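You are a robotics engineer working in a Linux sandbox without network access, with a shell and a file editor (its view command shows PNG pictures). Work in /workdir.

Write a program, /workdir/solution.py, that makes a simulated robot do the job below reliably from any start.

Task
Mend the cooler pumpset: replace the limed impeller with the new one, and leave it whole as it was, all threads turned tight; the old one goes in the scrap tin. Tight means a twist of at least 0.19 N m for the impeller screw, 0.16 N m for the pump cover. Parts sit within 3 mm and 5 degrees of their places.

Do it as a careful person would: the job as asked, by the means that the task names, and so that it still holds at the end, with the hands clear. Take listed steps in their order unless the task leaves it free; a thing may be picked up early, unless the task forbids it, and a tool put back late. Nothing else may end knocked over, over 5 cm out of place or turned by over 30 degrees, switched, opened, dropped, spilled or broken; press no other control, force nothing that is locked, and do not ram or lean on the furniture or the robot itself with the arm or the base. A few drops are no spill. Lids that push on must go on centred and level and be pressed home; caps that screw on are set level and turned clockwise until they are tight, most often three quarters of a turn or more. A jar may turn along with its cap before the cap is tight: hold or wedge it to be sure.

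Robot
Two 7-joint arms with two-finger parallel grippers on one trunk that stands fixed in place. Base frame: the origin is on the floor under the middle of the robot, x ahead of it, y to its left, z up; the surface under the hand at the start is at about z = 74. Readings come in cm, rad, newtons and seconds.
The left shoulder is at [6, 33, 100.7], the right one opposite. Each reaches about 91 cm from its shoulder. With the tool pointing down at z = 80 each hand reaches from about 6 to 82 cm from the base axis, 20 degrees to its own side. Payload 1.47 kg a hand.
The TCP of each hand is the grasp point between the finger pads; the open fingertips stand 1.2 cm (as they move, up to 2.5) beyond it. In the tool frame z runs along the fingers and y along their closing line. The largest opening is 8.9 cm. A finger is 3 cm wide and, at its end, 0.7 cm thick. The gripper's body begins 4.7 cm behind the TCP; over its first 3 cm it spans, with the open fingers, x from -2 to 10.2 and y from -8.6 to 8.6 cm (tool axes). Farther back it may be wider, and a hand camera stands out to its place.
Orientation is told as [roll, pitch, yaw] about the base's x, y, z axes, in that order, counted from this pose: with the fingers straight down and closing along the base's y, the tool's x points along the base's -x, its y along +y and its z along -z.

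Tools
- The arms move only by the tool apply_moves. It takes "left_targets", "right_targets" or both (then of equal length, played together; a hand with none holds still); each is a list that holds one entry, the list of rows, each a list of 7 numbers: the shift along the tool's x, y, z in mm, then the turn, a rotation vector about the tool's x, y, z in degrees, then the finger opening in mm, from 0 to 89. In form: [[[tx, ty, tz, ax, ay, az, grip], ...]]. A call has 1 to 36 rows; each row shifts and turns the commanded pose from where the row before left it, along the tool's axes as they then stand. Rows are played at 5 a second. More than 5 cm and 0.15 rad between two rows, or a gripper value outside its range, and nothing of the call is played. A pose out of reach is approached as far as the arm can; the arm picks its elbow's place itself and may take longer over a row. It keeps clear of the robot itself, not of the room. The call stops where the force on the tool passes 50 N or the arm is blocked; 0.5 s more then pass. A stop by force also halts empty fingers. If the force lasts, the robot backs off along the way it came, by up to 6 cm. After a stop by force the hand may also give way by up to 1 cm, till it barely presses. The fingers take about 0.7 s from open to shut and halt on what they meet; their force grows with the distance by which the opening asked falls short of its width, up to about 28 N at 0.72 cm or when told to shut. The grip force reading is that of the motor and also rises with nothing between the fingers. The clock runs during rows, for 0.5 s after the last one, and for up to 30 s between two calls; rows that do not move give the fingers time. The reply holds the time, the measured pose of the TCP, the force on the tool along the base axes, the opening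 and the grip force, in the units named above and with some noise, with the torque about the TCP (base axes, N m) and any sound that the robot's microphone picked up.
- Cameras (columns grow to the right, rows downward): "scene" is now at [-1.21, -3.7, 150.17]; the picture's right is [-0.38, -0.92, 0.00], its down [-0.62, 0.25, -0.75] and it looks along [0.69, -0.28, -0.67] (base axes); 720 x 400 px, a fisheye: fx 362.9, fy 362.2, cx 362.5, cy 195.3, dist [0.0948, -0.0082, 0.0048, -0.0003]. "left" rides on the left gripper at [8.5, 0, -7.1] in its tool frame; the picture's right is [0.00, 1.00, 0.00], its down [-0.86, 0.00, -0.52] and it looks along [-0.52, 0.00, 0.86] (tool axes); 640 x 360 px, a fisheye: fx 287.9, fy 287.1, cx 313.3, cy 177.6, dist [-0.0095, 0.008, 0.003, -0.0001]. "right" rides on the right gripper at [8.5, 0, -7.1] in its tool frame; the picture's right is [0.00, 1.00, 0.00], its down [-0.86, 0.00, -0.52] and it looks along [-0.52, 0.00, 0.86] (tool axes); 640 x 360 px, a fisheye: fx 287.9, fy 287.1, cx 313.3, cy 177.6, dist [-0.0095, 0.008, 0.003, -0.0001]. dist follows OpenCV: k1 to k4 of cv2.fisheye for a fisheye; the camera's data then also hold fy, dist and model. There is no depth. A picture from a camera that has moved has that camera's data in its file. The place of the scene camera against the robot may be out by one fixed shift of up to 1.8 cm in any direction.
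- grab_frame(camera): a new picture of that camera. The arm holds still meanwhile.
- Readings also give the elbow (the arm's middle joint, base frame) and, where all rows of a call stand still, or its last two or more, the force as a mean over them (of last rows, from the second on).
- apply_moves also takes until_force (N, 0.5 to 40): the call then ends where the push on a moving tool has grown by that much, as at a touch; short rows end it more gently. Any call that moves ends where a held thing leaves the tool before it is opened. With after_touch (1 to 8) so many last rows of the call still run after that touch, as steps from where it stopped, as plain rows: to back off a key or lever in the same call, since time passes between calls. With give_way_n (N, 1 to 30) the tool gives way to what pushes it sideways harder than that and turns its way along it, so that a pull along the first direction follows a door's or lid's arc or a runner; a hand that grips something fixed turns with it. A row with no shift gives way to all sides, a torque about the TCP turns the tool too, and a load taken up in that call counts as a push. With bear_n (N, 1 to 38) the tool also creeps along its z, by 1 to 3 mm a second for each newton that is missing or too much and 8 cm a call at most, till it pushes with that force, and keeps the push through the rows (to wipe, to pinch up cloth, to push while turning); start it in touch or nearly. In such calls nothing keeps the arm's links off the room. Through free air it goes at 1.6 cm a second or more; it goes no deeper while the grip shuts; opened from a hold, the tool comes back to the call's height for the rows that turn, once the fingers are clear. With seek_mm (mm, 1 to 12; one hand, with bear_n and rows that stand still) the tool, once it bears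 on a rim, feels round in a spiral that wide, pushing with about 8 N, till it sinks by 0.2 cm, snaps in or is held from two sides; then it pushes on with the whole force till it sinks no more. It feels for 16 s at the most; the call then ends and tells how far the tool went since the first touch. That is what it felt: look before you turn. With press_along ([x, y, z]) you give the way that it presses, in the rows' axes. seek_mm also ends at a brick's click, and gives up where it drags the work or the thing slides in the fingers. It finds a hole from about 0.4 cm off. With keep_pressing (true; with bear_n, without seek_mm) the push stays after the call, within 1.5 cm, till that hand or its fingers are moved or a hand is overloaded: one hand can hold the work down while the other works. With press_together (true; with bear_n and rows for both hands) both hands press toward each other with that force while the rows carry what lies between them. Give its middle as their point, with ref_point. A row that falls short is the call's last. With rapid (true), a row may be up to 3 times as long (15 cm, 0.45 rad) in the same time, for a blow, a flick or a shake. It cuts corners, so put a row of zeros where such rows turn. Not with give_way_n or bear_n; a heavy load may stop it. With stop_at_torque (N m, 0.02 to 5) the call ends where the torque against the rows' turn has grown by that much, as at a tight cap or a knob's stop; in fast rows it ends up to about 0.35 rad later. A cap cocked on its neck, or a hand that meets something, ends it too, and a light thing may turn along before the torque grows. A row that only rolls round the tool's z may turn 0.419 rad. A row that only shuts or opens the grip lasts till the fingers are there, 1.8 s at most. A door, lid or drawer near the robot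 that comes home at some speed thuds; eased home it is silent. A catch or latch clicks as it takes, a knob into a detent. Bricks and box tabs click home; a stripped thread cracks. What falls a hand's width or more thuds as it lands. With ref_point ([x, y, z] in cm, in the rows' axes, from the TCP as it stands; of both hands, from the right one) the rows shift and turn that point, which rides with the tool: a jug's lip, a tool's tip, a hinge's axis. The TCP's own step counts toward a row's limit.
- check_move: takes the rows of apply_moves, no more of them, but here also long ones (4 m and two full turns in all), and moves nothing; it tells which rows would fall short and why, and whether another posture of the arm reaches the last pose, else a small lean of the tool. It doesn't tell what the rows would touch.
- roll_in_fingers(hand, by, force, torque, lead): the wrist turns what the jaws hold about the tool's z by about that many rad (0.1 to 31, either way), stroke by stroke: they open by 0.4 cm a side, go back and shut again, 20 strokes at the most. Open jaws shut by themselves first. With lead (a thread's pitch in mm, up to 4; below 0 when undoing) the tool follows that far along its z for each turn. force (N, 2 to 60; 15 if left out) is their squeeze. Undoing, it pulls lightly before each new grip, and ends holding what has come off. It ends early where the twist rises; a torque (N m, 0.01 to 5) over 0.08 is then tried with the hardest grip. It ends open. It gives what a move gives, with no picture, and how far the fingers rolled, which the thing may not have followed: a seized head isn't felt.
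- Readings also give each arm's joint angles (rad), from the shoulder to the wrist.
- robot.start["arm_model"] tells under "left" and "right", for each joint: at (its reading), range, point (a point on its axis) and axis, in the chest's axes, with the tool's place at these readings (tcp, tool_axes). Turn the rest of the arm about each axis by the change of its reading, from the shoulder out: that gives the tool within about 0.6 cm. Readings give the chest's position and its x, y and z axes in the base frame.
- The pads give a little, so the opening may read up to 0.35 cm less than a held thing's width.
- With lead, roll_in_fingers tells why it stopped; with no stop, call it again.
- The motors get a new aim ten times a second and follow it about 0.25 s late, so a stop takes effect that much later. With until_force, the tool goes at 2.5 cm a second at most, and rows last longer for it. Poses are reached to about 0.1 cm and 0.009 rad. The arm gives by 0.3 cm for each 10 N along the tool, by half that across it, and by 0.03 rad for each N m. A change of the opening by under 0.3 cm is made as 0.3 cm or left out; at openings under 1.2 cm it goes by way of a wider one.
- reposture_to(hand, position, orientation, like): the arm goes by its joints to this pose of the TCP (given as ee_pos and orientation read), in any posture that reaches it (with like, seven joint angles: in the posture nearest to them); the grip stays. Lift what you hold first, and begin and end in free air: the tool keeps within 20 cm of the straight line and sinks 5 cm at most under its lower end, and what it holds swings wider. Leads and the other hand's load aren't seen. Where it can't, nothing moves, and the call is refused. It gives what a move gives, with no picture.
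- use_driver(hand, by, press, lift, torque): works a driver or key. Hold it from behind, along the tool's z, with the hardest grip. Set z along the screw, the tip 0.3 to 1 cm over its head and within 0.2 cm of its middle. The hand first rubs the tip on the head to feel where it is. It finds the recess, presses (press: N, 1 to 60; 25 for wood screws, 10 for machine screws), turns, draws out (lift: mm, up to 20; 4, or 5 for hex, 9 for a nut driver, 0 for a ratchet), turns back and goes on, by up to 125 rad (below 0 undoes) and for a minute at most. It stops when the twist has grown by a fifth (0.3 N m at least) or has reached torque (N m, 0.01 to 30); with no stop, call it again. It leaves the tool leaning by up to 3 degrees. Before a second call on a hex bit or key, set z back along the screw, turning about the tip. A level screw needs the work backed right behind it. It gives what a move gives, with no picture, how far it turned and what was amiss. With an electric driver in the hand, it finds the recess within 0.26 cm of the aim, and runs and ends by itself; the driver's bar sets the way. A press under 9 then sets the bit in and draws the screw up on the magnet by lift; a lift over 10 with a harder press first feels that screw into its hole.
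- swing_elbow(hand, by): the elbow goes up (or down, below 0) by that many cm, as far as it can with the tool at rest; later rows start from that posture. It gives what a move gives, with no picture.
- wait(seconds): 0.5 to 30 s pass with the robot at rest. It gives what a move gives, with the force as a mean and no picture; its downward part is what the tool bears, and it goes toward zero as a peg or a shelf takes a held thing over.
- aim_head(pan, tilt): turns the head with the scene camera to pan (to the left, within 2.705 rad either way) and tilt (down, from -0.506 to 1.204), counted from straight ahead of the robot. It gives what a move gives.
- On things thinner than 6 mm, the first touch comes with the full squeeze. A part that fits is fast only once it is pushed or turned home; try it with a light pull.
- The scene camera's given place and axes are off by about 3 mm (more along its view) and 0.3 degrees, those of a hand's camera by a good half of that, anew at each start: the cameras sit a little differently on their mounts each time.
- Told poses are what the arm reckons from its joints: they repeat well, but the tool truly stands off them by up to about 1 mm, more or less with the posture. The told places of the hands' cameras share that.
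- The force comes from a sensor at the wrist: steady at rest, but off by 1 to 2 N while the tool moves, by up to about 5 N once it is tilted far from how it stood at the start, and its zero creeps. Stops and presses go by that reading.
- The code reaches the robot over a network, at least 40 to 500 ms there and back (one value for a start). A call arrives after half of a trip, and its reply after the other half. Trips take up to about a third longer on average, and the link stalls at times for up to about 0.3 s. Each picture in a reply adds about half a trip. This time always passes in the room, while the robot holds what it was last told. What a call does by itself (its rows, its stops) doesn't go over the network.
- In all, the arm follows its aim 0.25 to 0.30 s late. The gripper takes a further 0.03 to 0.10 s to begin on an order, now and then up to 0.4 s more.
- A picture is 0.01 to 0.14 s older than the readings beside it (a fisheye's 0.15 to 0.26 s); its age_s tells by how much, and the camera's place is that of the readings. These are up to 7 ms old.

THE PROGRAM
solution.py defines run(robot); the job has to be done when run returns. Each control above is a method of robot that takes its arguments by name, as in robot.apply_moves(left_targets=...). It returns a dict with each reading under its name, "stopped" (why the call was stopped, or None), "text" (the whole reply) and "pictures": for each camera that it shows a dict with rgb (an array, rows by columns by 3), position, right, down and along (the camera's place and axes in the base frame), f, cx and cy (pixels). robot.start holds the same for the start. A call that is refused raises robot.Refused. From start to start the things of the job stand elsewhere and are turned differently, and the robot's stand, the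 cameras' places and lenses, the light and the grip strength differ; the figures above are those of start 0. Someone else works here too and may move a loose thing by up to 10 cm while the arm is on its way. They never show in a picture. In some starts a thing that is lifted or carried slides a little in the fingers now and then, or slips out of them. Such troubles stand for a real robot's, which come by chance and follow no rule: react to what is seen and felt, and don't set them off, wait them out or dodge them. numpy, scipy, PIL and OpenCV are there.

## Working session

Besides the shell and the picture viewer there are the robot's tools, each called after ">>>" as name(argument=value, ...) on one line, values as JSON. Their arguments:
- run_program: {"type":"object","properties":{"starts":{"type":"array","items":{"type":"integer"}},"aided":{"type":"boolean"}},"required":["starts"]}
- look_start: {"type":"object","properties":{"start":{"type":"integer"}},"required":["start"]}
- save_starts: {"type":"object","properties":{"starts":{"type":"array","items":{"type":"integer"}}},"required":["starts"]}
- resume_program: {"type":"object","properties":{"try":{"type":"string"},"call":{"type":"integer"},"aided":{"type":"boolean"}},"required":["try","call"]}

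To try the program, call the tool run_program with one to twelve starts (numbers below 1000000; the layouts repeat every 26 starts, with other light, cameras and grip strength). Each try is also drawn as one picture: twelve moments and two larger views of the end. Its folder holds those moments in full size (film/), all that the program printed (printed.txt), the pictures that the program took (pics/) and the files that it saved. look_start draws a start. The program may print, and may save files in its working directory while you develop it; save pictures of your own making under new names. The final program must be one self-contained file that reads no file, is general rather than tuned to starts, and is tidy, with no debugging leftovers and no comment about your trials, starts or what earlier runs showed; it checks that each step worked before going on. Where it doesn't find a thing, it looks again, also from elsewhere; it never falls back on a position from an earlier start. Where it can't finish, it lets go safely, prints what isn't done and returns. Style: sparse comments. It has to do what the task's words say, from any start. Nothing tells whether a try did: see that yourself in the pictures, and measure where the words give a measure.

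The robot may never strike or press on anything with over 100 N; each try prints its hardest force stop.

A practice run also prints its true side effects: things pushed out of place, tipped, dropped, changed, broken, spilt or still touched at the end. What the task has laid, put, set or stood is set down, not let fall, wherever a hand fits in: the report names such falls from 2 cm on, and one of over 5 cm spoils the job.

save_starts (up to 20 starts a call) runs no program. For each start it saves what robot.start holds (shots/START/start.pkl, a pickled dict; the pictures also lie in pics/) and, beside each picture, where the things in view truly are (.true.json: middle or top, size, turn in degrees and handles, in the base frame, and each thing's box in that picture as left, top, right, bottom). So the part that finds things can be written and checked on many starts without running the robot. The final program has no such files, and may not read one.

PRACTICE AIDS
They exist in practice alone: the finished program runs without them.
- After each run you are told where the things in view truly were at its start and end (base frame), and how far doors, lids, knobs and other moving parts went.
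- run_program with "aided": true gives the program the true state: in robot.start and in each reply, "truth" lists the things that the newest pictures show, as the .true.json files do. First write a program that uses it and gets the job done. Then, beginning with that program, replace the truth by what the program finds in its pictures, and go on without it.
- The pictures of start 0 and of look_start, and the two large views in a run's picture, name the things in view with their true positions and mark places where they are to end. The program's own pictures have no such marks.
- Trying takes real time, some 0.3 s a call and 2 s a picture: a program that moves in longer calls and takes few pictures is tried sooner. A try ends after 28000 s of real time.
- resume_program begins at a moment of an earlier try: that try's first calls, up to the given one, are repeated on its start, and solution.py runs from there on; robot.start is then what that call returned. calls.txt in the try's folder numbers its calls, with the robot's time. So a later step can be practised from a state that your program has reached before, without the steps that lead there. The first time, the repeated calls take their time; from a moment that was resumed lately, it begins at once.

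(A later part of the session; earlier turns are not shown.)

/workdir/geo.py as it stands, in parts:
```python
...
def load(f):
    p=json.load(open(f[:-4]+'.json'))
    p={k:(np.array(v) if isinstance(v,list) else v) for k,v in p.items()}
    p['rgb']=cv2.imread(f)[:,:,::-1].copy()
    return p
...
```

```bash
cd /workdir && cat src/d_hands.py
```

```text
class Handling(Bench):
    """Picking things up, putting them down, and getting back what has fallen."""
    PITCHES = (-65, 35)

    def plan_grip(self, arm, part, turn):
        """The cost, pose and pitch of the best grip from above; with a turn, the hand is upright and can turn so far."""
        low, high = arm.yaws(part.at)
        yaws = np.arange(low - 15, high - turn - 44, 15)
        if part is self.driver:
            yaws = [low - 15 + (self.flats - turn - low + 15) % 180]
        options = []
        for pitch in [0] if turn else [0, 8, -8, 16, -16, 24, -24, 32, -32]:
            for yaw in yaws:
                poses = [pitched(yaw + some, pitch).placing(2.5 * UP, part.at + (part.grip - 2.5) * UP)
                         for some in np.arange(0, turn + 1, 45)]
                if arm.stretch(poses[0].raised(2.5)) <= arm.REACH:
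                    room = min(self.room(pose, part.width + 2.0, part) for pose in poses)
                    cost = abs(pitch) / 16 + 2 * max(2.5 - room, 0) + abs(yaw + turn - high + 60) / 600
                    options.append((cost, poses[0], pitch))
        return min(options, key=lambda option: option[0], default=(np.inf, None, 0))

    def shut(self, arm, part, *moves):
        arm.go(*moves, 0.0)
        if not arm.holds(part.width):
            arm.release()
            raise part.lose(arm.pose.beyond(part.grip - part.middle), f'the fingers missed the {part.name}')

    def centre(self, arm, part, pose):
        """Grips twice, a quarter turn apart, which centres a loose part in the hand and the hand on a fast one."""
        moves = []
        for turn in (90, 0):
            self.shut(arm, part, *moves)
            closing = pose.axes[:, 1]
            pose = replace(pose, p=pose.p + closing * ((arm.pose.p - pose.p) @ closing), yaw=pose.yaw + turn)
            moves = [part.width + 1.4, replace(arm.aim, yaw=pose.yaw), pose, None]
        return pose

    def hold(self, arm, part, pose, foot=None, slant=0.0):
        offset = part.grip * UP if foot is None else (foot - pose.p) @ pose.axes * [1, 0, 1]
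        arm.load = Load(part, offset, slant, pose.yaw)
        if part.state != 'lost':
            part.state = 'held'

    def take(self, arm, part, centred=True):
        for _ in range(4):
            cost, pose, pitch = self.plan_grip(arm, part, 90 * centred)
            log('plan', part.name, cost, pose)
            if cost > 6:
                raise Trouble(f'there is no room to grip the {part.name}')
            arm.opening = part.width + 2.2
            self.travel(arm, pose.raised(max(6.0, 10.0 - part.grip)))
            before = part.at
            if self.sight(arm, part):
                break
        else:
            raise Trouble(f'the {part.name} does not stay in its place')
        pose = replace(pose, p=pose.p + part.at - before)
        if part is self.driver:
            pose.yaw += (self.flats - pose.yaw + 45) % 90 - 45
        arm.go(pose.raised(part.height - part.grip + 3.5), step=2.0)
        if arm.lower(pose, force=5.0, step=0.5) > 0.4:
            raise part.lose(part.at + part.middle * UP, f'the fingers met something above the {part.name}')
        if centred:
            pose = self.centre(arm, part, pose)
        else:
            self.shut(arm, part)
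        self.hold(arm, part, pose, pose.beyond(2.5) - (part.grip - 2.5) * UP, -pitch)

    def take_across(self, part, foot, axis):
        """Grips a fallen part round its body, with the hand leaning so that it can turn the part upright."""
        middle = foot + part.middle * axis
        tilt, bearing = np.degrees([np.arccos(axis[2]), np.arctan2(axis[1], axis[0])])
        opening = min(2 * part.radius + 2.0, 8.9)
        depth = tip_reach(2 * part.radius) - min(1.1, 0.5 * part.radius)
        options = []
        for arm, side, pitch in product(self.arms, (1, -1), range(self.PITCHES[0], self.PITCHES[1] + 1, 5)):
            low, high = arm.yaws(middle)
            yaw = low + (bearing + 90 + 90 * side - low) % 360
            pose, slant = pitched(yaw, pitch).placing(depth * UP, middle), side * tilt - pitch
            left = abs(slant + np.clip(-slant, *self.PITCHES))
            stretch = arm.stretch(pose.raised(3.0))
            if yaw <= high and stretch <= arm.REACH:
                cost = (min(left, 30) / 10 + 2 * (left > self.leeway(part)) + abs(pitch) / 30 + max(42 - stretch, 0) / 3
                        + 4 * max(1.5 - self.room(pose, opening, part), 0) + 0.5 * (arm is not self.busy))
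                options.append((cost, arm, pose, slant))
        cost, arm, pose, slant = min(options, key=lambda option: option[0], default=(np.inf, None, None, 0))
        log('across', part.name, tilt, cost, pose, slant)
        if cost > 16:
            raise Trouble(f'there is no room to grip the fallen {part.name}')
        arm.opening = opening
        self.travel(arm, pose.raised(part.radius + 3.5))
        gap = arm.lower(pose, force=3.0, step=0.35, short=0.8)
        if gap > 1.2:
            raise Trouble(f'the fingers met something above the fallen {part.name}')
        arm.go(arm.aim.raised(0.15 * (gap > 0.1)), 0.0)
        if abs(arm.width - 2 * part.radius) > 0.4 * part.radius:
            arm.release()
            raise Trouble(f'the fingers missed the fallen {part.name}')
        self.hold(arm, part, arm.pose, foot, slant)
        return arm

    def leeway(self, part):
        """The tilt from which a part that is let go still comes upright."""
        return 3 if part in (self.driver, self.screw) else 22

    def plan_put(self, arm, spot):
        """The pose that stands the load on the spot or, if the hand cannot lean so far, lays it on its side."""
        part, slant = arm.load.part, arm.load.slant
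        pitch = np.clip(-slant, *self.PITCHES)
        if abs(slant + pitch) > self.leeway(part):
            pitch = np.clip(np.sign(slant) * 90 - slant, *self.PITCHES)
        foot = spot + part.radius * abs(np.sin(np.radians(slant + pitch))) * UP
        low, high = arm.yaws(spot)
        yaws = np.clip(arm.load.yaw + np.arange(-360, 361, 15), low - 15, high - 45)

        def cost(pose):
            stretch = arm.stretch(pose.raised(3.0))
            return (2 * max(2.5 - self.room(pose, arm.width + 1.6, part), 0) + abs(pose.yaw - arm.load.yaw) / 300
                    + abs(pitch) / 60 * max(abs(stretch - 53) - 8, 0))

        return min((pitched(yaw, pitch).placing(arm.load.foot, foot) for yaw in yaws), key=cost)

    def let_go(self, arm, spot):
        part = arm.load.part
        if part.state == 'held':
            part.state, part.at = 'laid', spot
        else:
            part.at = arm.aim.beyond(1.0)
        arm.release(arm.within_reach(arm.aim.raised(max(part.height - part.grip + 4.0, 3.0))))

    def put(self, arm, spot):
        part = arm.load.part
        pose = arm.within_reach(self.plan_put(arm, spot))
        self.travel(arm, pose.raised(1.5), step=2.0 if part is self.old else 3.0)
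        gap = arm.lower(pose, force=2.5, step=0.25, past=1.5, short=0.5)
        log('put', part.name, spot, gap)
        if gap > 1.4:
            raise Trouble(f'the {part.name} does not come down')
        self.let_go(arm, spot)

    def put_in_hole(self, arm, foot):
        """Slides the load down a hole, feeling for it where the load does not sit as expected."""
        part = arm.load.part
        pose = self.plan_put(arm, foot)
        self.travel(arm, pose.raised(part.entry + 1.5), step=3.0)
        for shift in (0, 0.6, -0.6, 1.2, -1.2):
            trial = replace(pose, p=pose.p + shift * heading(pose.yaw))
            arm.go(arm.aim.raised(0.4 * bool(shift)), replace(trial, p=np.append(trial.p[:2], arm.aim.p[2] + 0.4)))
            gap = arm.lower(trial, force=6.0, step=0.3, past=0.6, short=1.2)
            if gap > 0.3 * part.entry:
                arm.go(None, None, None, bear_n=5, seek_mm=5, press_along=(-UP @ trial.axes).tolist())
                gap = arm.lower(replace(arm.aim, p=np.append(arm.aim.p[:2], pose.p[2])), force=6.0, step=0.3, past=0.6, short=1.2)
            log('hole', part.name, shift, gap)
            if gap < 0.6 * part.entry:
                return self.let_go(arm, foot)
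        raise Trouble(f'the {part.name} does not go into its hole')

    def put_away(self, arm):
        part, slant = arm.load.part, arm.load.slant
        stands = abs(slant + np.clip(-slant, *self.PITCHES)) <= self.leeway(part)
        if part is self.driver and stands:
            self.put_in_hole(arm, self.holster)
        elif part is self.screw and stands:
            self.put_in_hole(arm, self.old.at + (part.seat - self.old.seat) * UP)
            part.state = 'riding'
        elif part in (self.strainer, self.cover) and arm is self.worker:
            self.put(arm, self.free_spot([arm], alone=True))
        else:
            self.put(arm, self.free_spot(self.arms if part is self.old else [arm, self.worker]))

    def shift(self, part):
        """Moves a part to where there is room round it."""
        arm = min(self.arms, key=lambda one: self.plan_grip(one, part, 0)[0] + (one is not self.worker))
        self.take(arm, part, centred=False)
        self.put_away(arm)

    def recover(self, part):
        foot, axis = self.find(part)
        if axis[2] < 0.95 or part is self.driver and apart(foot, self.holster) > 2:
            self.put_away(self.take_across(part, foot, axis))
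        elif part is self.driver:
            part.state, part.at = 'laid', self.holster
        elif np.linalg.norm(foot - self.seat(part)) < 1.2:
            part.state = 'fitted'
        else:
            part.state, part.at = 'laid', foot + part.middle * (axis - UP)
            if part.at[2] < TABLE + 0.8:
                part.at[2] = TABLE
            else:
                self.shift(part)

    def clear_up(self):
        """Empties the hands and gets back whatever is lost."""
        for arm in self.arms:
            if arm.load and arm.load.part.state != 'fitted':
                self.put_away(arm)
            elif arm.opening == 0 and arm.width > 0.3:
                arm.release()
        for part in self.parts:
            for _ in range(4):
                if part.state == 'lost':
                    self.recover(part)
            if part.state == 'lost':
                raise Trouble(f'the {part.name} does not come upright')
```

```bash
cd /workdir && cat src/e_job.py; cat src/z_dev.py; cat src/t_tumble.py
```

```text
class Job(Handling):
    """The steps of the repair. Each may leave a part in the hand, and each can be begun again after trouble."""

    def over_seat(self, part, height=0.0, below_top_yaw=0.0):
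        yaw = self.worker.yaws(self.pump)[1] - below_top_yaw
        return Pose(self.seat(part) + (part.grip + height) * UP, yaw)

    def hover(self, part, below_top_yaw):
        self.worker.opening = part.width + 1.6
        self.travel(self.worker, self.over_seat(part, part.height - part.grip + 4.4, below_top_yaw))

    def feel_top(self, part):
        """How far the part stands proud of its seat, felt with the shut fingertips."""
        arm = self.worker
        pose = Pose(self.seat(part) + (part.height + 2.44) * UP, arm.aim.yaw)
        arm.go(pose.raised(1.0), None, 0.0, step=2.0)
        proud = arm.lower(pose, force=2.0, step=0.12, past=0.8, short=part.rest + 0.2)
        arm.go(pose.raised(proud + 0.6))
        log('top', part.name, proud)
        if not -0.5 < proud < part.rest + 0.3:
            raise part.lose(self.seat(part) + part.middle * UP, f'the {part.name} does not sit on the pump')
        return proud

    def pinch(self, arm, pose):
        """Sets the fingertips down on the screw's flange and shuts them on its low head."""
        gap = arm.lower(pose, force=2.0, step=0.08, past=0.35, short=0.3)
        arm.go(arm.aim.raised(-0.05), 0.0)
        return gap

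    def regrip(self, part, height, below_top_yaw):
        """Takes a new hold of a part on the pump; returns how high it stands."""
        arm, pose = self.worker, self.over_seat(part, height, below_top_yaw)
        if part is self.screw:
            lifted = replace(arm.aim, p=pose.p + 0.3 * UP)
            arm.go(1.35, lifted, replace(lifted, yaw=pose.yaw), None)
            height += self.pinch(arm, pose)
            log('screw height', height)
            return height
        moves = [part.width + 1.2, replace(arm.aim, yaw=pose.yaw)]
        if arm.z > pose.p[2] + 0.6:
            arm.go(*moves)
            moves = []
            if arm.lower(pose, force=5.0, step=0.5) > 0.4:
                raise part.lose(self.seat(part) + part.middle * UP, f'the fingers met something above the {part.name}')
        self.shut(arm, part, *moves, pose, None)
        return height

    def stroke(self, part, angle, **options):
        """Turns the gripped part along its thread, clockwise if the angle is positive."""
        arm, start = self.worker, self.worker.aim
        goal = replace(start.raised(-part.thread * angle / 360), yaw=start.yaw - angle)
        stopped = arm.go(goal, empty=True, **options)
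        return start.yaw - arm.pose.yaw, stopped

    def is_free(self, part):
        """Whether the gripped part follows a light pull."""
        arm = self.worker
        if not arm.holds(part.width):
            return False
        arm.go(arm.aim.raised(0.22), None, None, empty=True)
        if arm.read('force')[2] < -2.2 or not arm.holds(part.width):
            return False
        return not arm.go(arm.aim.raised(0.3), step=0.1, until_force=2.5) and arm.holds(part.width)

    def unscrew(self, part):
        """Turns the part back with the fingers; returns whether it came free."""
        self.hover(part, 300)
        height = max(self.feel_top(part), 0)
        for count in range(12):
            height = self.regrip(part, height, 300)
            if count >= 3 and height < 0.15:
                break
            turned = -self.stroke(part, -300)[0] * self.worker.holds(part.width)
            height = min(height + turned / 360 * part.thread, part.rest)
            if height > 0.8 * part.rest and self.is_free(part):
                return True
        return False

    def lift_off(self, part, force):
        arm = self.worker
        self.hold(arm, part, arm.aim)
        clear = arm.within_reach(self.over_seat(part, part.entry + 0.2, arm.yaws(self.pump)[1] - arm.aim.yaw))
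        if arm.go(clear, step=0.3, until_force=force):
            part.state = 'fitted'
            raise Trouble(f'the {part.name} does not come off')

    def insert(self, part):
        """Lowers the held part onto the pump, as far as it goes by itself."""
        arm, pose = self.worker, self.over_seat(part, part.rest)
        self.travel(arm, pose.raised(part.entry - part.rest + 1.0), step=3.0)
        gap = arm.lower(pose, force=2.5, step=0.08 * part.entry, past=0.9)
        log('insert', part.name, gap)
        if gap > 0.25:
            arm.go(None, None, None, bear_n=5, seek_mm=4)
            gap = arm.z - pose.p[2]
            log('seek', gap)
        if gap > 0.3:
            raise Trouble(f'the {part.name} does not go into its place')
        part.state = 'fitted'

    def set_on(self, part):
        """Ends with the part resting on the pump and the fingers round it."""
        if part.state == 'fitted':
            self.hover(part, 0)
            self.regrip(part, part.rest, 0)
            return
        if self.plan_grip(self.worker, part, 90)[0] > 2:
            self.shift(part)
        self.take(self.worker, part)
        self.insert(part)

    def drive(self, angle, **options):
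        """Works the screwdriver on the screw; returns why it stopped, if it did."""
        arm, part = self.right, self.driver
        self.take(arm, part)
        if arm.width > 3.27:
            self.flats += 90
            self.let_go(arm, self.holster)
            self.take(arm, part)
        self.holster = arm.aim.beyond(part.grip)
        arm.go(arm.within_reach(arm.aim.raised(part.entry + 0.7)), step=1.0)
        tip = self.seat(self.screw) + (self.screw.height + 0.65) * UP
        pose = arm.within_reach(Pose(tip + part.grip * UP, arm.yaws(tip)[1]), 63.5)
        self.travel(arm, pose.raised(1.0), step=3.0)
        arm.lower(pose, force=3.0, step=0.3, short=1.0)
        arm.go(replace(pose, p=np.append(pose.p[:2], arm.aim.p[2] + 0.6 * (arm.z > pose.p[2] + 0.15))), None)
        reply = self.link.call('use_driver', hand=arm.name, by=np.radians(angle), press=10, lift=4, **options)
        arm.resync()
        arm.check_load()
        log('tip', arm.pose.beyond(part.grip) - self.seat(self.screw))
        return reply['stopped'] or ''

    def survey(self):
        views = self.overview()
        wanted = {self.strainer: TABLE + self.strainer.seat, self.driver: TABLE + 0.76, self.new: TABLE, self.tin: TABLE}
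        for part, z in wanted.items():
            at, score = part.fit(views, BENCH, z)
            log('survey', part.name, at, score)
            if score > 0.3:
                part.at = at
        for part in wanted:
            if part.at is None:
                raise Trouble(f'the {part.name} is not to be seen')
        self.pump = self.strainer.at - self.strainer.seat * UP
        self.holster = self.driver.at
        self.worker = self.left if self.pump[1] > 2.0 else self.right

    def locate_pump(self):
        arm, part = self.worker, self.strainer
        part.at, arm.opening = self.seat(part), part.width + 2.6
        self.travel(arm, self.over_seat(part, 3.5, 90))
        self.sight(arm, part)
        self.pump = part.at - part.seat * UP
        self.pump[2] += self.feel_top(part)
        for _ in range(3):
            pose = self.over_seat(part, 0, 90)
            arm.go(part.width + 2.0, replace(arm.aim, yaw=pose.yaw))
            if arm.lower(pose, force=5.0, step=0.5) > 0.4:
                raise Trouble('the fingers met something above the strainer')
            self.pump[:2] = self.centre(arm, part, pose).p[:2]
            log('pump', self.pump)
            if apart(self.pump, pose.p) < 0.2:
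                break

    def remove_strainer(self):
        if self.strainer.state == 'fitted':
            if apart(self.worker.aim.p, self.pump) > 0.5 or self.worker.opening == 0:
                self.hover(self.strainer, 0)
            self.regrip(self.strainer, 0, 0)
            self.lift_off(self.strainer, 40)

    def remove_cover(self):
        if self.cover.state == 'fitted':
            if not self.unscrew(self.cover):
                raise Trouble('the cover does not come undone')
            self.lift_off(self.cover, 10)

    def loosen_screw(self):
        stopped = self.drive(-140)
        if stopped:
            raise Trouble(f'the screwdriver stopped: {stopped}')

    def remove_impeller(self):
        """The screw is undone with the fingers, and then rides off loose in the impeller's bore."""
        arm, part = self.worker, self.old
        if part.state != 'fitted':
            return
        self.screw.state = 'fitted'
        if not self.unscrew(self.screw):
            self.loosen_screw()
            raise Trouble('the screw was still too tight for the fingers')
        arm.lower(replace(self.over_seat(self.screw, self.screw.rest), yaw=arm.aim.yaw), force=2.0, step=0.08, past=0.1)
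        self.regrip(part, 0, 0)
        self.screw.state, self.screw.at = 'riding', None
        self.lift_off(part, 10)

    def fit_impeller(self):
        self.set_on(self.new)
        self.worker.release()
        if self.feel_top(self.new) > 0.15:
            raise self.new.lose(self.seat(self.new), 'the new impeller stands proud')

    def pick_screw(self):
        arm, part = self.worker, self.screw
        if self.plan_grip(arm, self.old, 90)[0] > 2:
            self.shift(self.old)
        for _ in range(4):
            pose, stood = self.plan_grip(arm, self.old, 90)[1], self.old.at
            if pose is None:
                raise Trouble('the screw is out of reach')
            arm.opening = 2.2
            self.travel(arm, pose.raised(6.0))
            if self.sight(arm, self.old):
                break
        if apart(stood, self.old.at) < 0.3:
            self.old.at = stood
        pose = replace(pose, p=self.old.at + (part.seat - self.old.seat + part.grip) * UP)
        arm.go(pose.raised(1.5), step=2.0)
        arm.lower(pose.raised(0.08), force=3.0, step=0.3)
        pose.yaw += 90
        arm.go(0.9, 2.2, replace(arm.aim, yaw=pose.yaw), 0.9, 1.35, pose.raised(0.25), None)
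        self.pinch(arm, pose)
        if not arm.holds(part.width):
            raise Trouble('the fingers missed the screw')
        self.hold(arm, part, pose)
        arm.go(pose.raised(1.8), step=0.5)

    def fit_screw(self):
        arm, part = self.worker, self.screw
        if part.state == 'fitted':
            self.hover(part, 0)
            height = self.regrip(part, max(self.feel_top(part), 0), 0)
        else:
            self.pick_screw()
            self.insert(part)
            arm.go(arm.aim.raised(-0.05))
            arm.load, height = None, part.rest
        for _ in range(10):
            turned, stopped = self.stroke(part, 300, stop_at_torque=0.08)
            height = max(height - part.thread * turned / 360, 0)
            if stopped and height < 0.1:
                break
            height = self.regrip(part, height, 0)
        arm.release()
        if self.feel_top(part) > 0.15:
            raise Trouble('the screw has not run in')

    def tighten_screw(self):
        stopped = self.drive(720, torque=0.38)
        if 'twist' not in stopped and 'torque' not in stopped:
            raise Trouble('the screw did not come tight')

    def fit_cover(self):
        part = self.cover
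        self.set_on(part)
        done = 0.0
        for _ in range(8):
            angle, pace = (217, 23.5) if done < 600 else (140, 4.0)
            turned, tight = self.stroke(part, angle, roll=pace, stop_at_torque=0.28)
            done += turned
            if tight:
                break
            self.regrip(part, max(part.rest - part.thread * done / 360, 0), 0)
        log('cover', done)
        self.worker.release()
        if self.feel_top(part) > 0.12 or not tight:
            self.remove_cover()
            raise Trouble('the cover did not run down tight')

    def fit_strainer(self):
        arm, part = self.worker, self.strainer
        self.set_on(part)
        arm.go(arm.aim.raised(-3.4), step=0.15, until_force=36)
        arm.resync()
        if self.is_free(part):
            raise Trouble('the strainer has not snapped on')
        arm.release()
        if self.feel_top(part) > 0.12:
            raise Trouble('the strainer stands proud')

    def scrap_old(self):
        part = self.old
        arm = min(self.arms, key=lambda one: apart(one.shoulder, self.tin.at))
        if self.plan_grip(arm, part, 0)[0] > 2 and apart(part.at, self.tin.at) > 7:
            self.shift(part)
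        self.take(arm, part, centred=False)
        for _ in range(4):
            self.travel(arm, self.plan_put(arm, self.tin.at).raised(13.0), step=3.0)
            if self.sight(arm, self.tin):
                break
        self.put(arm, self.tin.at + 0.4 * UP)
        self.travel(arm, Pose(part.at + 13 * UP, arm.aim.yaw))
        self.sight(arm, part)
        if apart(part.at, self.tin.at) > 4.0:
            raise Trouble('the limed impeller is not in the tin')

    def stand_back(self):
        for arm in self.arms:
            if arm.opening == 0 and arm.width > 0.3:
                arm.release()
        if self.busy:
            self.park(self.busy)


def run(robot):
    job = Job(robot)
    steps = [job.survey, job.locate_pump, job.remove_strainer, job.remove_cover, job.loosen_screw,
             job.remove_impeller, job.fit_impeller, job.fit_screw, job.tighten_screw, job.fit_cover,
             job.fit_strainer, job.scrap_old, job.stand_back]
    failures = 0
    while steps and failures < 6:
        try:
            job.clear_up()
            log('STEP', steps[0].__name__)
            steps[0]()
            steps, failures = steps[1:], 0
        except Trouble as trouble:
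            print(f'Trouble: {trouble}.')
            log('TROUBLE', trouble)
            failures += 1
    if steps:
        print('Not done:', ', '.join(step.__name__.replace('_', ' ') for step in steps[:-1]))


# ---------------- development wrapper ----------------
import traceback
_f = open('log.txt', 'w')
_print = print
def _p(*a):
    _print(*a, file=_f, flush=True)
np.set_printoptions(precision=2, suppress=True)
_state = {'n': 0, 'clock': 0, 'seen': {}}

def log(*a):
    _p('   >>', *[round(v, 2) if isinstance(v, float) else v for v in a])

class _Spy:
    def __init__(s, robot):
        s.r = robot; s.start = robot.start; s.Refused = robot.Refused; s.rel = {}; s.last = robot.start; s.h = 'right'
    def __getattr__(s, name):
        f = getattr(s.r, name)
        def g(**kw):
            rep = f(**kw)
            _state['n'] += 1
            h = kw.get('hand') or ('left' if 'left_targets' in kw else 'right' if 'right_targets' in kw else s.h)
            s.h = h
            opts = {k: (round(float(v), 2) if isinstance(v, float) else v) for k, v in kw.items() if not k.endswith('_targets') and k not in ('hand', 'position', 'orientation', 'like')}
            if 'left_ee_pos' in rep:
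                s.last = rep
                n = len(kw.get(h + '_targets', [[]])[0])
                ex = [l for l in rep['text'].split('\n') if l and not l.startswith(('left_', 'right_', 'chest', 'head', 'clock', 'stopped: stopped in', 'stopped in', 'left joints allow', 'right joints allow'))]
                st = (rep['stopped'] or '').replace('the force on the tool changed by as much as was asked', 'TOUCH').split('; the commanded')[0]
                _p(_state['n'], 't%.1f' % rep['clock'], h[0].upper(), name if name != 'apply_moves' else 'r%d' % n, opts or '', rep[h + '_ee_pos'],
                      np.round(np.degrees(rep[h + '_orientation']), 1), 'F', rep[h + '_force'], 'Tz', rep[h + '_torque'][2], 'w', rep[h + '_grip_width'], 'J', ' '.join('%.1f' % v for v in rep[h + '_joint angles']), st, *ex)
            else:
                _p(_state['n'], name, opts)
            p = np.array(s.last[h + '_ee_pos']); R = Rotation.from_euler('xyz', s.last[h + '_orientation']).as_matrix() * [-1, 1, -1]
            for t in rep.get('truth', []) or []:
                if 'centre' not in t: continue
                c = np.array(t['centre']); key = (tuple(t['centre']), t.get('tilt'))
                if _state['seen'].get(t['name']) != key:
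                    _state['seen'][t['name']] = key
                    rel = (c - p) @ R
                    _p('        T', t['name'], t['centre'], 'tilt', t.get('tilt'), 'yaw', t['yaw'], ('rel %s' % rel) if np.linalg.norm(rel) < 8 else '')
            return rep
        return g

_run = run
def run(robot):
    try:
        _run(_Spy(robot))
    except Exception:
        _p(traceback.format_exc())
        print(traceback.format_exc().splitlines()[-1])
        for c in ('left', 'right', 'scene'): robot.grab_frame(camera=c)


def run(robot):
    job = Job(robot)
    rng = np.random.default_rng(int(abs(robot.start['left_ee_pos'][0] * 1000 + robot.start['right_ee_pos'][2] * 37000)))

    def persist(step):
        for _ in range(4):
            try:
                job.clear_up()
                return step()
            except Trouble as t:
                log('TROUBLE', t)
                print('Trouble', t)
        for p in job.parts:
            if p.state == 'lost':
                print('GONE', p.name); log('GONE', p.name)
                p.state = 'gone'

    def drop(arm, spot, z, pitch):
        part = arm.load.part
        low, high = arm.yaws(spot)
        yaw = low + 150 + rng.uniform(-70, 70) if pitch else np.clip(arm.aim.yaw, low, high - 60)
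        pose = replace(pitched(yaw, pitch), p=np.array([spot[0], spot[1], z]))
        job.travel(arm, pose)
        log('DROP', part.name)
        arm.go(min(arm.width + 3, 8.9), None, None, None, None, None)
        part.lose(np.append(spot[:2], TABLE + 2), '')

    def open_place(arm):
        for _ in range(500):
            p = np.array([rng.uniform(48, 66), rng.uniform(-45, 30), TABLE])
            th = job.obstacles()
            if (np.linalg.norm(p[:2] - th[:, :2], axis=1) - th[:, 2]).min() > 6 and 52 < apart(p, arm.shoulder) < 63:
                return p

    def new():
        arm = job.right
        job.take(arm, job.new, centred=False)
        drop(arm, open_place(arm), 86, -85)

    def driver():
        arm = job.right
        job.take(arm, job.driver)
        job.holster = arm.aim.beyond(job.driver.grip)
        arm.go(arm.within_reach(arm.aim.raised(5.2)), step=1.0)
        drop(arm, open_place(arm), 95, 0)

    def off(step, part):
        def go():
            step()
            arm = job.worker
            if arm.load:
                if rng.random() < 0.5:
                    d = heading(rng.uniform(150, 260) * -arm.side) * rng.uniform(2, 9)
                    drop(arm, job.pump + d, TABLE + 21 + part.grip, 0)
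                else:
                    drop(arm, open_place(arm), 90, -80)
        return go

    for step in (job.survey, job.locate_pump, new, driver, off(job.remove_strainer, job.strainer), off(job.remove_cover, job.cover), job.stand_back):
        persist(step)
```

```bash
cd /workdir && cat lg.py && ls runs | tail -20 && for s in 0 1 4 9 17 24; do echo == $s; grep -n ">> \(DROP\|find strainer\|across strainer\|put strainer\|GONE\|TROUBLE\)" runs/020_start$s/log.txt | cut -c1-200 | awk '/DROP strainer/{f=1} f' | head -14; done
```

```text
import sys,re
f=sys.argv[1]; L=open(f'runs/{f}/log.txt').read().split('Traceback')[0].split('\n')
a=sys.argv[2] if len(sys.argv)>2 else '-20'; n=int(sys.argv[3]) if len(sys.argv)>3 else 999
i=len(L)+int(a) if a.startswith('-') else next(k for k,l in enumerate(L) if (l.startswith(a+' ') if a.isdigit() else a in l))
for l in L[max(i,0):i+n]:
    if re.match(r'\s+T (leaflet|oil can)',l): continue
    l=re.sub(r' +',' ',l).replace("'",'').replace('stopped in row','@').replace(' (right hand)','').replace(' (left hand)','').replace('until_force','uf').replace('stubby screwdriver','drv').replace(', ',' ')
    if 'J' not in sys.argv: l=re.sub(r' J( -?\d\.\d){7}','',l)
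    print(l[:260])
018_start8
018_start9
019_start0
019_start12
019_start13
019_start16
019_start17
019_start19
019_start21
019_start23
019_start4
019_start6
019_start8
019_start9
020_start0
020_start1
020_start17
020_start24
020_start4
020_start9
== 0
== 1
== 4
== 9
== 17
== 24
```

```bash
cd /workdir && cat mock.py geo.py | head -150
```

```text
import pickle,json,sys,io,contextlib
src=''.join(open('src/'+f).read() for f in ['a_vision.py','b_arm.py','c_bench.py','d_hands.py','e_job.py'])
exec(src)
VERB=len(sys.argv)>1
def log(*a):
    if VERB: print('  >>',*a)
np.set_printoptions(precision=2,suppress=True)
class Refused(Exception): pass
class Mock:
    Refused=Refused
    def __init__(s,d):
        s.d=d; s.t=0; s.p={};s.R={};s.yaw={};s.w={}; s.worst=0; s.j7=0; s.n=0; s.pics=0
        for h in('left','right'):
            s.p[h]=np.array(d[h+'_ee_pos']); s.R[h]=Rotation.from_euler('xyz',d[h+'_orientation']).as_matrix()*[-1,1,-1]; s.yaw[h]=0; s.w[h]=8.88
        s.start=s.rep(); s.start['pictures']=d['pictures']; s.want=0
    def j(s,h):
        sd=1 if h=='left' else -1
        az=np.degrees(np.arctan2(s.p[h][1]-33*sd,s.p[h][0]-6))
        return np.radians(sd*(s.yaw[h]-az))-np.pi
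    def rep(s):
        r={'stopped':None,'text':'','clock':s.t}
        for h in('left','right'):
            r[h+'_ee_pos']=list(s.p[h]); r[h+'_orientation']=list(Rotation.from_matrix(s.R[h]*[-1,1,-1]).as_euler('xyz')); r[h+'_grip_width']=s.w[h]
            r[h+'_joint angles']=[0,(np.hypot(s.p[h][0]-6,abs(s.p[h][1])-33)-47)/20,0,0,0,0,s.j(h)]; r[h+'_torque']=[0,0,0.4]; r[h+'_force']=[0,0,0]
        return r
    def apply_moves(s,**kw):
        s.n+=1
        for h in('left','right'):
            if h+'_targets' not in kw: continue
            rows=kw[h+'_targets'][0]; assert 1<=len(rows)<=36
            for r in rows:
                a=np.radians(r[3:6]); lim=0.419 if np.hypot(*a[:2])<1e-6 and np.linalg.norm(r[:3])<3 else 0.15
                assert np.linalg.norm(r[:3])<=50 and np.linalg.norm(a)<=lim and 0<=r[6]<=89,r
                s.p[h]=s.p[h]+s.R[h]@np.array(r[:3])/10; s.R[h]=s.R[h]@Rotation.from_rotvec(a).as_matrix()
                y=np.degrees(np.arctan2(-s.R[h][0,1],s.R[h][1,1])); s.yaw[h]=y+360*round((s.yaw[h]-y)/360)
                s.w[h]=r[6]/10 if r[6]>0 else 0.0
                arm=getattr(JOB,h); z=s.R[h][:,2]; b=arm.shoulder-(s.p[h]-24.7*z)
                s.worst=max(s.worst,np.linalg.norm(b-7.6*unit(b-z*(b@z)))); s.j7=max(s.j7,abs(s.j(h)))
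            if VERB: print(h[0],len(rows),s.p[h],round(s.yaw[h]),'tilt %.1f'%np.degrees(np.arccos(-s.R[h][2,2].clip(-1,1))),round(s.w[h],2),{k:v for k,v in kw.items() if 'targets' not in k})
        s.t+=0.2*len(rows)+0.8
        r=s.rep()
        return r
    def reposture_to(s,hand,position,orientation,like):
        s.p[hand]=np.array(position); s.R[hand]=Rotation.from_euler('xyz',orientation).as_matrix()*[-1,1,-1]; y=np.degrees(orientation[2]); sd=1 if hand=='left' else -1; w=np.degrees(np.arctan2(position[1]-33*sd,position[0]-6))+sd*np.degrees(like[6]+np.pi); s.yaw[hand]=y+360*round((w-y)/360); s.t+=3; return s.rep()
    def aim_head(s,**k): return s.rep()
    def grab_frame(s,camera): s.pics+=1; return {'pictures':s.d['pictures']}
    def use_driver(s,**k): s.t+=25; return dict(s.rep(),turned=k['by'],stopped='the twist has grown' if k['by']>0 else None)
Arm.holds=lambda s,w:True
Arm.check_load=lambda s:None
View.__init__=lambda *a:None
View.mask=lambda *a:None
View.sample=lambda s,m,p:-np.real(np.exp(1j*np.linspace(0,2*np.pi,72,endpoint=False))**4)[None]
def fit(self,views,area,z):
    if self.at is not None: return self.at.copy(),0.9
    return np.array([*TR[self.name][:2],z]),0.9
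Part.fit=fit
Job.is_free=lambda s,p: p is not s.strainer
_ft=Job.feel_top
def ft(s,p):
    try: _ft(s,p)
    except Trouble: p.state='fitted'
    return 0.0
Job.feel_top=ft
Job.pinch=lambda s,a,p:(a.go(p,0.0),0.0)[1]
_st=Job.stroke
def st(s,p,a,**o):
    t,_=_st(s,p,a,**o); return t,(a==140 or p is s.screw)
Job.stroke=st
_fs=Job.free_spot
def fs(s,*a,**k):
    p=_fs(s,*a,**k); s.spots.append((int(p[0]),int(p[1]))); return p
Job.free_spot=fs
ji=Job.__init__
def init(self,r):
    global JOB; JOB=self; ji(self,r); self.spots=[]
Job.__init__=init
for s in ([int(sys.argv[1])] if VERB else range(26)):
    d=pickle.load(open(f'shots/{s}/start.pkl','rb'))
    T={}
    for c in ['scene','left','right']:
        for t in json.load(open(f'shots/{s}/pics/000_{c}.true.json'))['things']: T[t['name']]=t
    c=np.array(T['pump strainer']['centre'])
    TR={'strainer':c,'new impeller':T['new impeller']['centre'],'screwdriver':c+[4,-27,0],'scrap tin':T['kpump scrap']['top']}
    M=Mock(d)
    try: run(M); e=''
    except Trouble as t: e=t
    print(s,np.int32(TR['new impeller'][:2]),JOB.spots,'t %.0f calls %d pics %d stretch %.2f j7 %.2f'%(M.t,M.n,M.pics,M.worst,M.j7),e)
import numpy as np, cv2, json
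def load(f):
    p=json.load(open(f[:-4]+'.json'))
    p={k:(np.array(v) if isinstance(v,list) else v) for k,v in p.items()}
    p['rgb']=cv2.imread(f)[:,:,::-1].copy()
    return p
def project(p,X):
    X=np.asarray(X,float)-p['position']
    x,y,z=X@p['right'],X@p['down'],X@p['along']
    r=np.hypot(x,y)+1e-12; t=np.arctan2(r,z); k=p['dist']; t2=t*t
    d=t*(1+t2*(k[0]+t2*(k[1]+t2*(k[2]+t2*k[3]))))
    return np.stack([p['cx']+p['f']*d*x/r,p['cy']+p['fy']*d*y/r],-1)
def rays(p,uv):
    uv=np.asarray(uv,float)
    x=(uv[...,0]-p['cx'])/p['f']; y=(uv[...,1]-p['cy'])/p['fy']
    d=np.hypot(x,y)+1e-12; t=d.copy(); k=p['dist']
    for _ in range(8):
        t2=t*t; t=d/(1+t2*(k[0]+t2*(k[1]+t2*(k[2]+t2*k[3]))))
    s=np.sin(t)/d
    return (s*x)[...,None]*p['right']+(s*y)[...,None]*p['down']+np.cos(t)[...,None]*p['along']
def onz(p,uv,z):
    r=rays(p,uv); return p['position']+r*((z-p['position'][2])/r[...,2])[...,None]
def sideview(p,c,half,z0,z1,ppc=100):
    # picture resampled on the vertical plane through c facing the camera
    d=np.array(c[:2])-p['position'][:2]; d/=np.linalg.norm(d); s=np.array([d[1],-d[0],0])
    u=np.arange(-half,half,1/ppc); z=np.arange(z1,z0,-1/ppc)
    U,Z=np.meshgrid(u,z); X=np.array([c[0],c[1],0])+U[...,None]*s+Z[...,None]*np.array([0,0,1.])
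    uv=project(p,X).astype(np.float32)
    im=cv2.remap(p['rgb'][:,:,::-1].copy(),uv[...,0],uv[...,1],cv2.INTER_CUBIC)
    for zz in np.arange(np.ceil(z0*2)/2,z1,0.5):
        y=int(round((z1-zz)*ppc)); 
        cv2.line(im,(0,y),(25 if zz%1==0 else 12,y),(0,0,255),1); cv2.line(im,(im.shape[1]//2-4,y),(im.shape[1]//2+4,y),(0,0,255),1)
        if zz%1==0: cv2.putText(im,'%g'%zz,(28,y+4),0,0.45,(0,0,255),1)
    for uu in np.arange(-int(half),half,0.5):
        x=int(round((uu+half)*ppc)); cv2.line(im,(x,0),(x,20 if uu%1==0 else 10),(0,0,255),1)
    return im
def topview(p,c,z,half,ppc=100):
    u=np.arange(-half,half,1/ppc); U,V=np.meshgrid(u,u)
    X=np.stack([c[0]-V,c[1]-U,np.full_like(U,z)],-1)
    uv=project(p,X).astype(np.float32)
    im=cv2.remap(p['rgb'][:,:,::-1].copy(),uv[...,0],uv[...,1],cv2.INTER_CUBIC)
    m=int(half*ppc)
    for uu in np.arange(-int(half),half,0.5):
        x=int(round((uu+half)*ppc)); l=5 if uu%1==0 else 2
        cv2.line(im,(x,m-l),(x,m+l),(0,0,255),1); cv2.line(im,(m-l,x),(m+l,x),(0,0,255),1)
    return im
```

```bash
cd /workdir && for s in 0 1 4 9 17 24; do echo == $s; grep -n ">> \(DROP\|find strainer\|across strainer\|put strainer\|GONE\|find cover\)" runs/020_start$s/log.txt | cut -c1-200 | head -14; done; ls runs/020_start0; ls shots/0 shots/0/pics; python3 -c "
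import json
for t in json.load(open('shots/0/pics/000_scene.true.json'))['things']: print(t)"
```

```text
== 0
41:   >> DROP new impeller
157:   >> DROP screwdriver
442:   >> GONE screwdriver
457:   >> find cover [65.   -4.99 90.09] [69.69 -4.36 75.84] [ 0.48 -0.87 -0.06] 0.23
465:   >> find cover None [ 67.33 -32.    80.05] [0.53 0.77 0.35] 0.24
472:   >> find cover None [ 71.05 -33.59  81.94] [-0.01  0.5  -0.87] 0.29
480:   >> find cover [ 71.03 -32.89  80.73] [ 71.03 -28.59  74.41] [ 1.   -0.   -0.03] 0.32
487:   >> find cover [ 72.43 -28.6   74.37] [ 70.95 -29.62  73.69] [ 1.   -0.02 -0.07] 0.36
495:   >> find cover None [70.86 -7.21 73.52] [-0.34  0.53 -0.78] 0.27
503:   >> find cover [70.38 -6.47 72.43] [68.89 -5.91 74.63] [0.83 0.47 0.3 ] 0.26
511:   >> find cover None [58.19  2.8  81.01] [-0.05 -0.69  0.72] 0.22
519:   >> find cover None [ 70.1  -31.22  84.02] [-0.9  -0.25 -0.36] 0.29
527:   >> find cover [ 68.83 -31.56  83.51] [ 71.22 -29.75  74.6 ] [ 0.97 -0.02 -0.24] 0.32
534:   >> find cover [ 72.58 -29.78  74.27] [ 71.85 -29.22  75.03] [ 0.87 -0.02 -0.49] 0.34
== 1
49:   >> DROP new impeller
125:   >> DROP screwdriver
436:   >> GONE screwdriver
450:   >> find cover [ 64.96 -10.06  90.  ] [69.67 -8.58 74.96] [ 0.28 -0.96 -0.06] 0.23
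458:   >> find cover None None None 0.0
465:   >> find cover None [ 71.04 -38.88  81.68] [ 0.01  0.42 -0.91] 0.29
473:   >> find cover [ 71.05 -38.3   80.41] [ 70.78 -34.66  74.3 ] [ 1.   -0.01 -0.06] 0.34
480:   >> find cover [ 72.18 -34.68  74.22] [ 71.   -34.81  74.46] [ 0.98 -0.01 -0.18] 0.33
488:   >> find cover None [ 68.71 -13.72  73.24] [0.25 0.79 0.56] 0.31
496:   >> find cover [ 69.06 -12.61  74.02] [ 69.25 -12.35  74.55] [0.4  0.91 0.11] 0.3
504:   >> find cover None None None 0.0
512:   >> find cover None [ 65.33 -12.24  78.53] [-0.53 -0.62 -0.58] 0.32
520:   >> find cover [ 64.59 -13.11  77.72] [69.61 -9.76 76.52] [ 0.44 -0.88 -0.17] 0.25
527:   >> find cover [ 70.22 -10.99  76.28] [69.52 -9.49 75.1 ] [ 0.27 -0.94 -0.21] 0.36
== 4
54:   >> DROP new impeller
213:   >> GONE new impeller
== 9
106:   >> DROP new impeller
137:   >> DROP screwdriver
426:   >> GONE screwdriver
441:   >> find cover [65.    0.12 90.25] [69.7   0.45 74.46] [ 0.37 -0.93 -0.06] 0.24
449:   >> find cover None [ 68.58 -26.31  78.33] [ 0.42 -0.87  0.25] 0.26
457:   >> find cover [ 69.18 -27.53  78.68] [ 71.54 -24.57  75.44] [ 0.94 -0.03 -0.33] 0.3
464:   >> find cover [ 72.87 -24.61  74.99] [ 74.85 -22.9   74.57] [-0.99 -0.08 -0.08] 0.35
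472:   >> find cover None [68.49 -1.79 73.53] [0.76 0.06 0.65] 0.26
479:   >> find cover [69.55 -1.71 74.44] [69.53  0.8  76.36] [-0.04 -0.96 -0.27] 0.28
487:   >> find cover None [62.56 -1.77 79.47] [-0.63 -0.23 -0.74] 0.24
494:   >> find cover None None None 0.0
502:   >> find cover None [64.02  6.26 79.49] [-0.46 -0.85  0.25] 0.25
509:   >> find cover None [ 69.8  -27.97  83.48] [-0.5   0.68 -0.53] 0.27
517:   >> find cover [ 69.1  -27.01  82.74] [ 73.99 -22.03  74.79] [-0.41 -0.89 -0.21] 0.28
== 17
46:   >> DROP new impeller
102:   >> DROP screwdriver
130:   >> GONE screwdriver
== 24
42:   >> DROP new impeller
99:   >> DROP screwdriver
389:   >> GONE screwdriver
404:   >> find cover [64.96  0.04 90.15] [69.79  0.25 73.84] [ 0.4  -0.91 -0.07] 0.26
411:   >> find cover [70.34 -1.03 73.75] [69.09  0.32 75.47] [ 0.63 -0.75 -0.2 ] 0.28
419:   >> find cover None [ 69.89 -28.37  83.95] [-0.34  0.51 -0.79] 0.28
427:   >> find cover [ 69.41 -27.65  82.84] [ 71.61 -24.66  75.12] [ 0.96 -0.03 -0.26] 0.3
434:   >> find cover [ 72.96 -24.7   74.75] [ 70.93 -24.17  73.77] [ 1.   -0.04 -0.07] 0.39
442:   >> find cover None None None 0.0
449:   >> find cover None None None 0.0
456:   >> find cover None [67.82 11.81 76.66] [ 0.12 -0.7  -0.7 ] 0.09
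464:   >> find cover None [ 68.56 -26.75  79.41] [0.78 0.38 0.49] 0.26
472:   >> find cover [ 69.65 -26.22  80.1 ] [ 74.16 -22.39  74.3 ] [-0.4  -0.91 -0.15] 0.3
479:   >> find cover [ 73.6  -23.66  74.09] [ 74.26 -22.61  74.8 ] [-0.72 -0.61  0.33] 0.23
calls.txt
film
film.png
log.txt
pics
printed.txt
solution.py
shots/0:
pics
start.pkl

shots/0/pics:
000_left.json
000_left.png
000_left.true.json
000_right.json
000_right.png
000_right.true.json
000_scene.json
000_scene.png
000_scene.true.json
{'name': 'new impeller', 'centre': [43.8, -19.0, 75.4], 'size': [3.7, 3.7, 2.8], 'yaw': -116.0, 'tilt': 0, 'foot_top_z': [74.0, 76.8], 'box': [340, 288, 356, 303]}
{'name': 'pump cover', 'centre': [65.0, -5.0, 90.6], 'size': [5.6, 5.6, 3.8], 'yaw': -90.0, 'tilt': 0, 'foot_top_z': [88.7, 92.5]}
{'name': 'pump strainer', 'centre': [65.0, -5.0, 91.3], 'size': [6.9, 6.9, 7.6], 'yaw': -90.0, 'tilt': 0, 'foot_top_z': [87.5, 95.1], 'box': [246, 191, 278, 227]}
{'name': 'kpump scrap', 'top': [58.8, 13.2, 74.4], 'size': [12.4, 9.4], 'yaw': -75.0}
```

```bash
cd /workdir && python3 lg.py 020_start0 "GONE" 17
```

```text
 >> GONE screwdriver
340 t740.9 R reposture_to [55.01 -54.05 102.01] [ 0.2 0. 156.7] F [-0.3 0.5 -1.0] Tz 0.01 w 8.83 
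341 t745.0 R r17 [64.86 -4.92 97.09] [ 0. -0.2 55.4] F [-0.3 0.1 -0.9] Tz 0.0 w 7.15 
342 t747.0 R r3 [65.0 -4.96 95.99] [-0.1 -0.1 55.3] F [2.1 -0.4 -0.6] Tz 0.0 w 2.76 
343 t748.2 R r15 {uf: 2.0} [65.0 -4.96 95.99] [-0.1 -0.1 55.3] F [0.2 -0.1 -0.4] Tz -0.03 w 2.76 @ 3: TOUCH
344 t749.1 R r1 [65.01 -4.96 95.99] [ 0. -0.1 55.3] F [1.1 0.9 -11.7] Tz -0.03 w 2.76 
 >> top cover 1.06
 >> TROUBLE the cover does not sit on the pump
345 t750.6 R r1 [65.02 -4.96 96.03] [-0.1 -0.1 55.3] F [-0.4 0.3 -0.9] Tz 0.0 w 4.33 
346 t752.7 R r7 [62.65 -8.26 102.21] [ 0.1 0. 55.3] F [-0.4 0.3 -1.0] Tz 0.0 w 8.88 
347 grab_frame {camera: right}
348 t755.8 R r11 [68.82 -5.34 102.23] [ -2.3 4.1 175.4] F [-0.3 0.6 -0.8] Tz -0.01 w 8.88 
349 grab_frame {camera: right}
350 t759.0 R r11 [63.28 -1.35 102.17] [ 0. 0.1 -64.5] F [-0.5 0.3 -1.0] Tz 0.0 w 8.88 
351 grab_frame {camera: right}
 >> find cover [65. -4.99 90.09] [69.69 -4.36 75.84] [ 0.48 -0.87 -0.06] 0.23
352 t764.0 R r16 [55.14 -54.08 102.05] [ 0. -0.2 -112.9] F [-0.5 0.4 -1.1] Tz 0.01 w 8.88 
```

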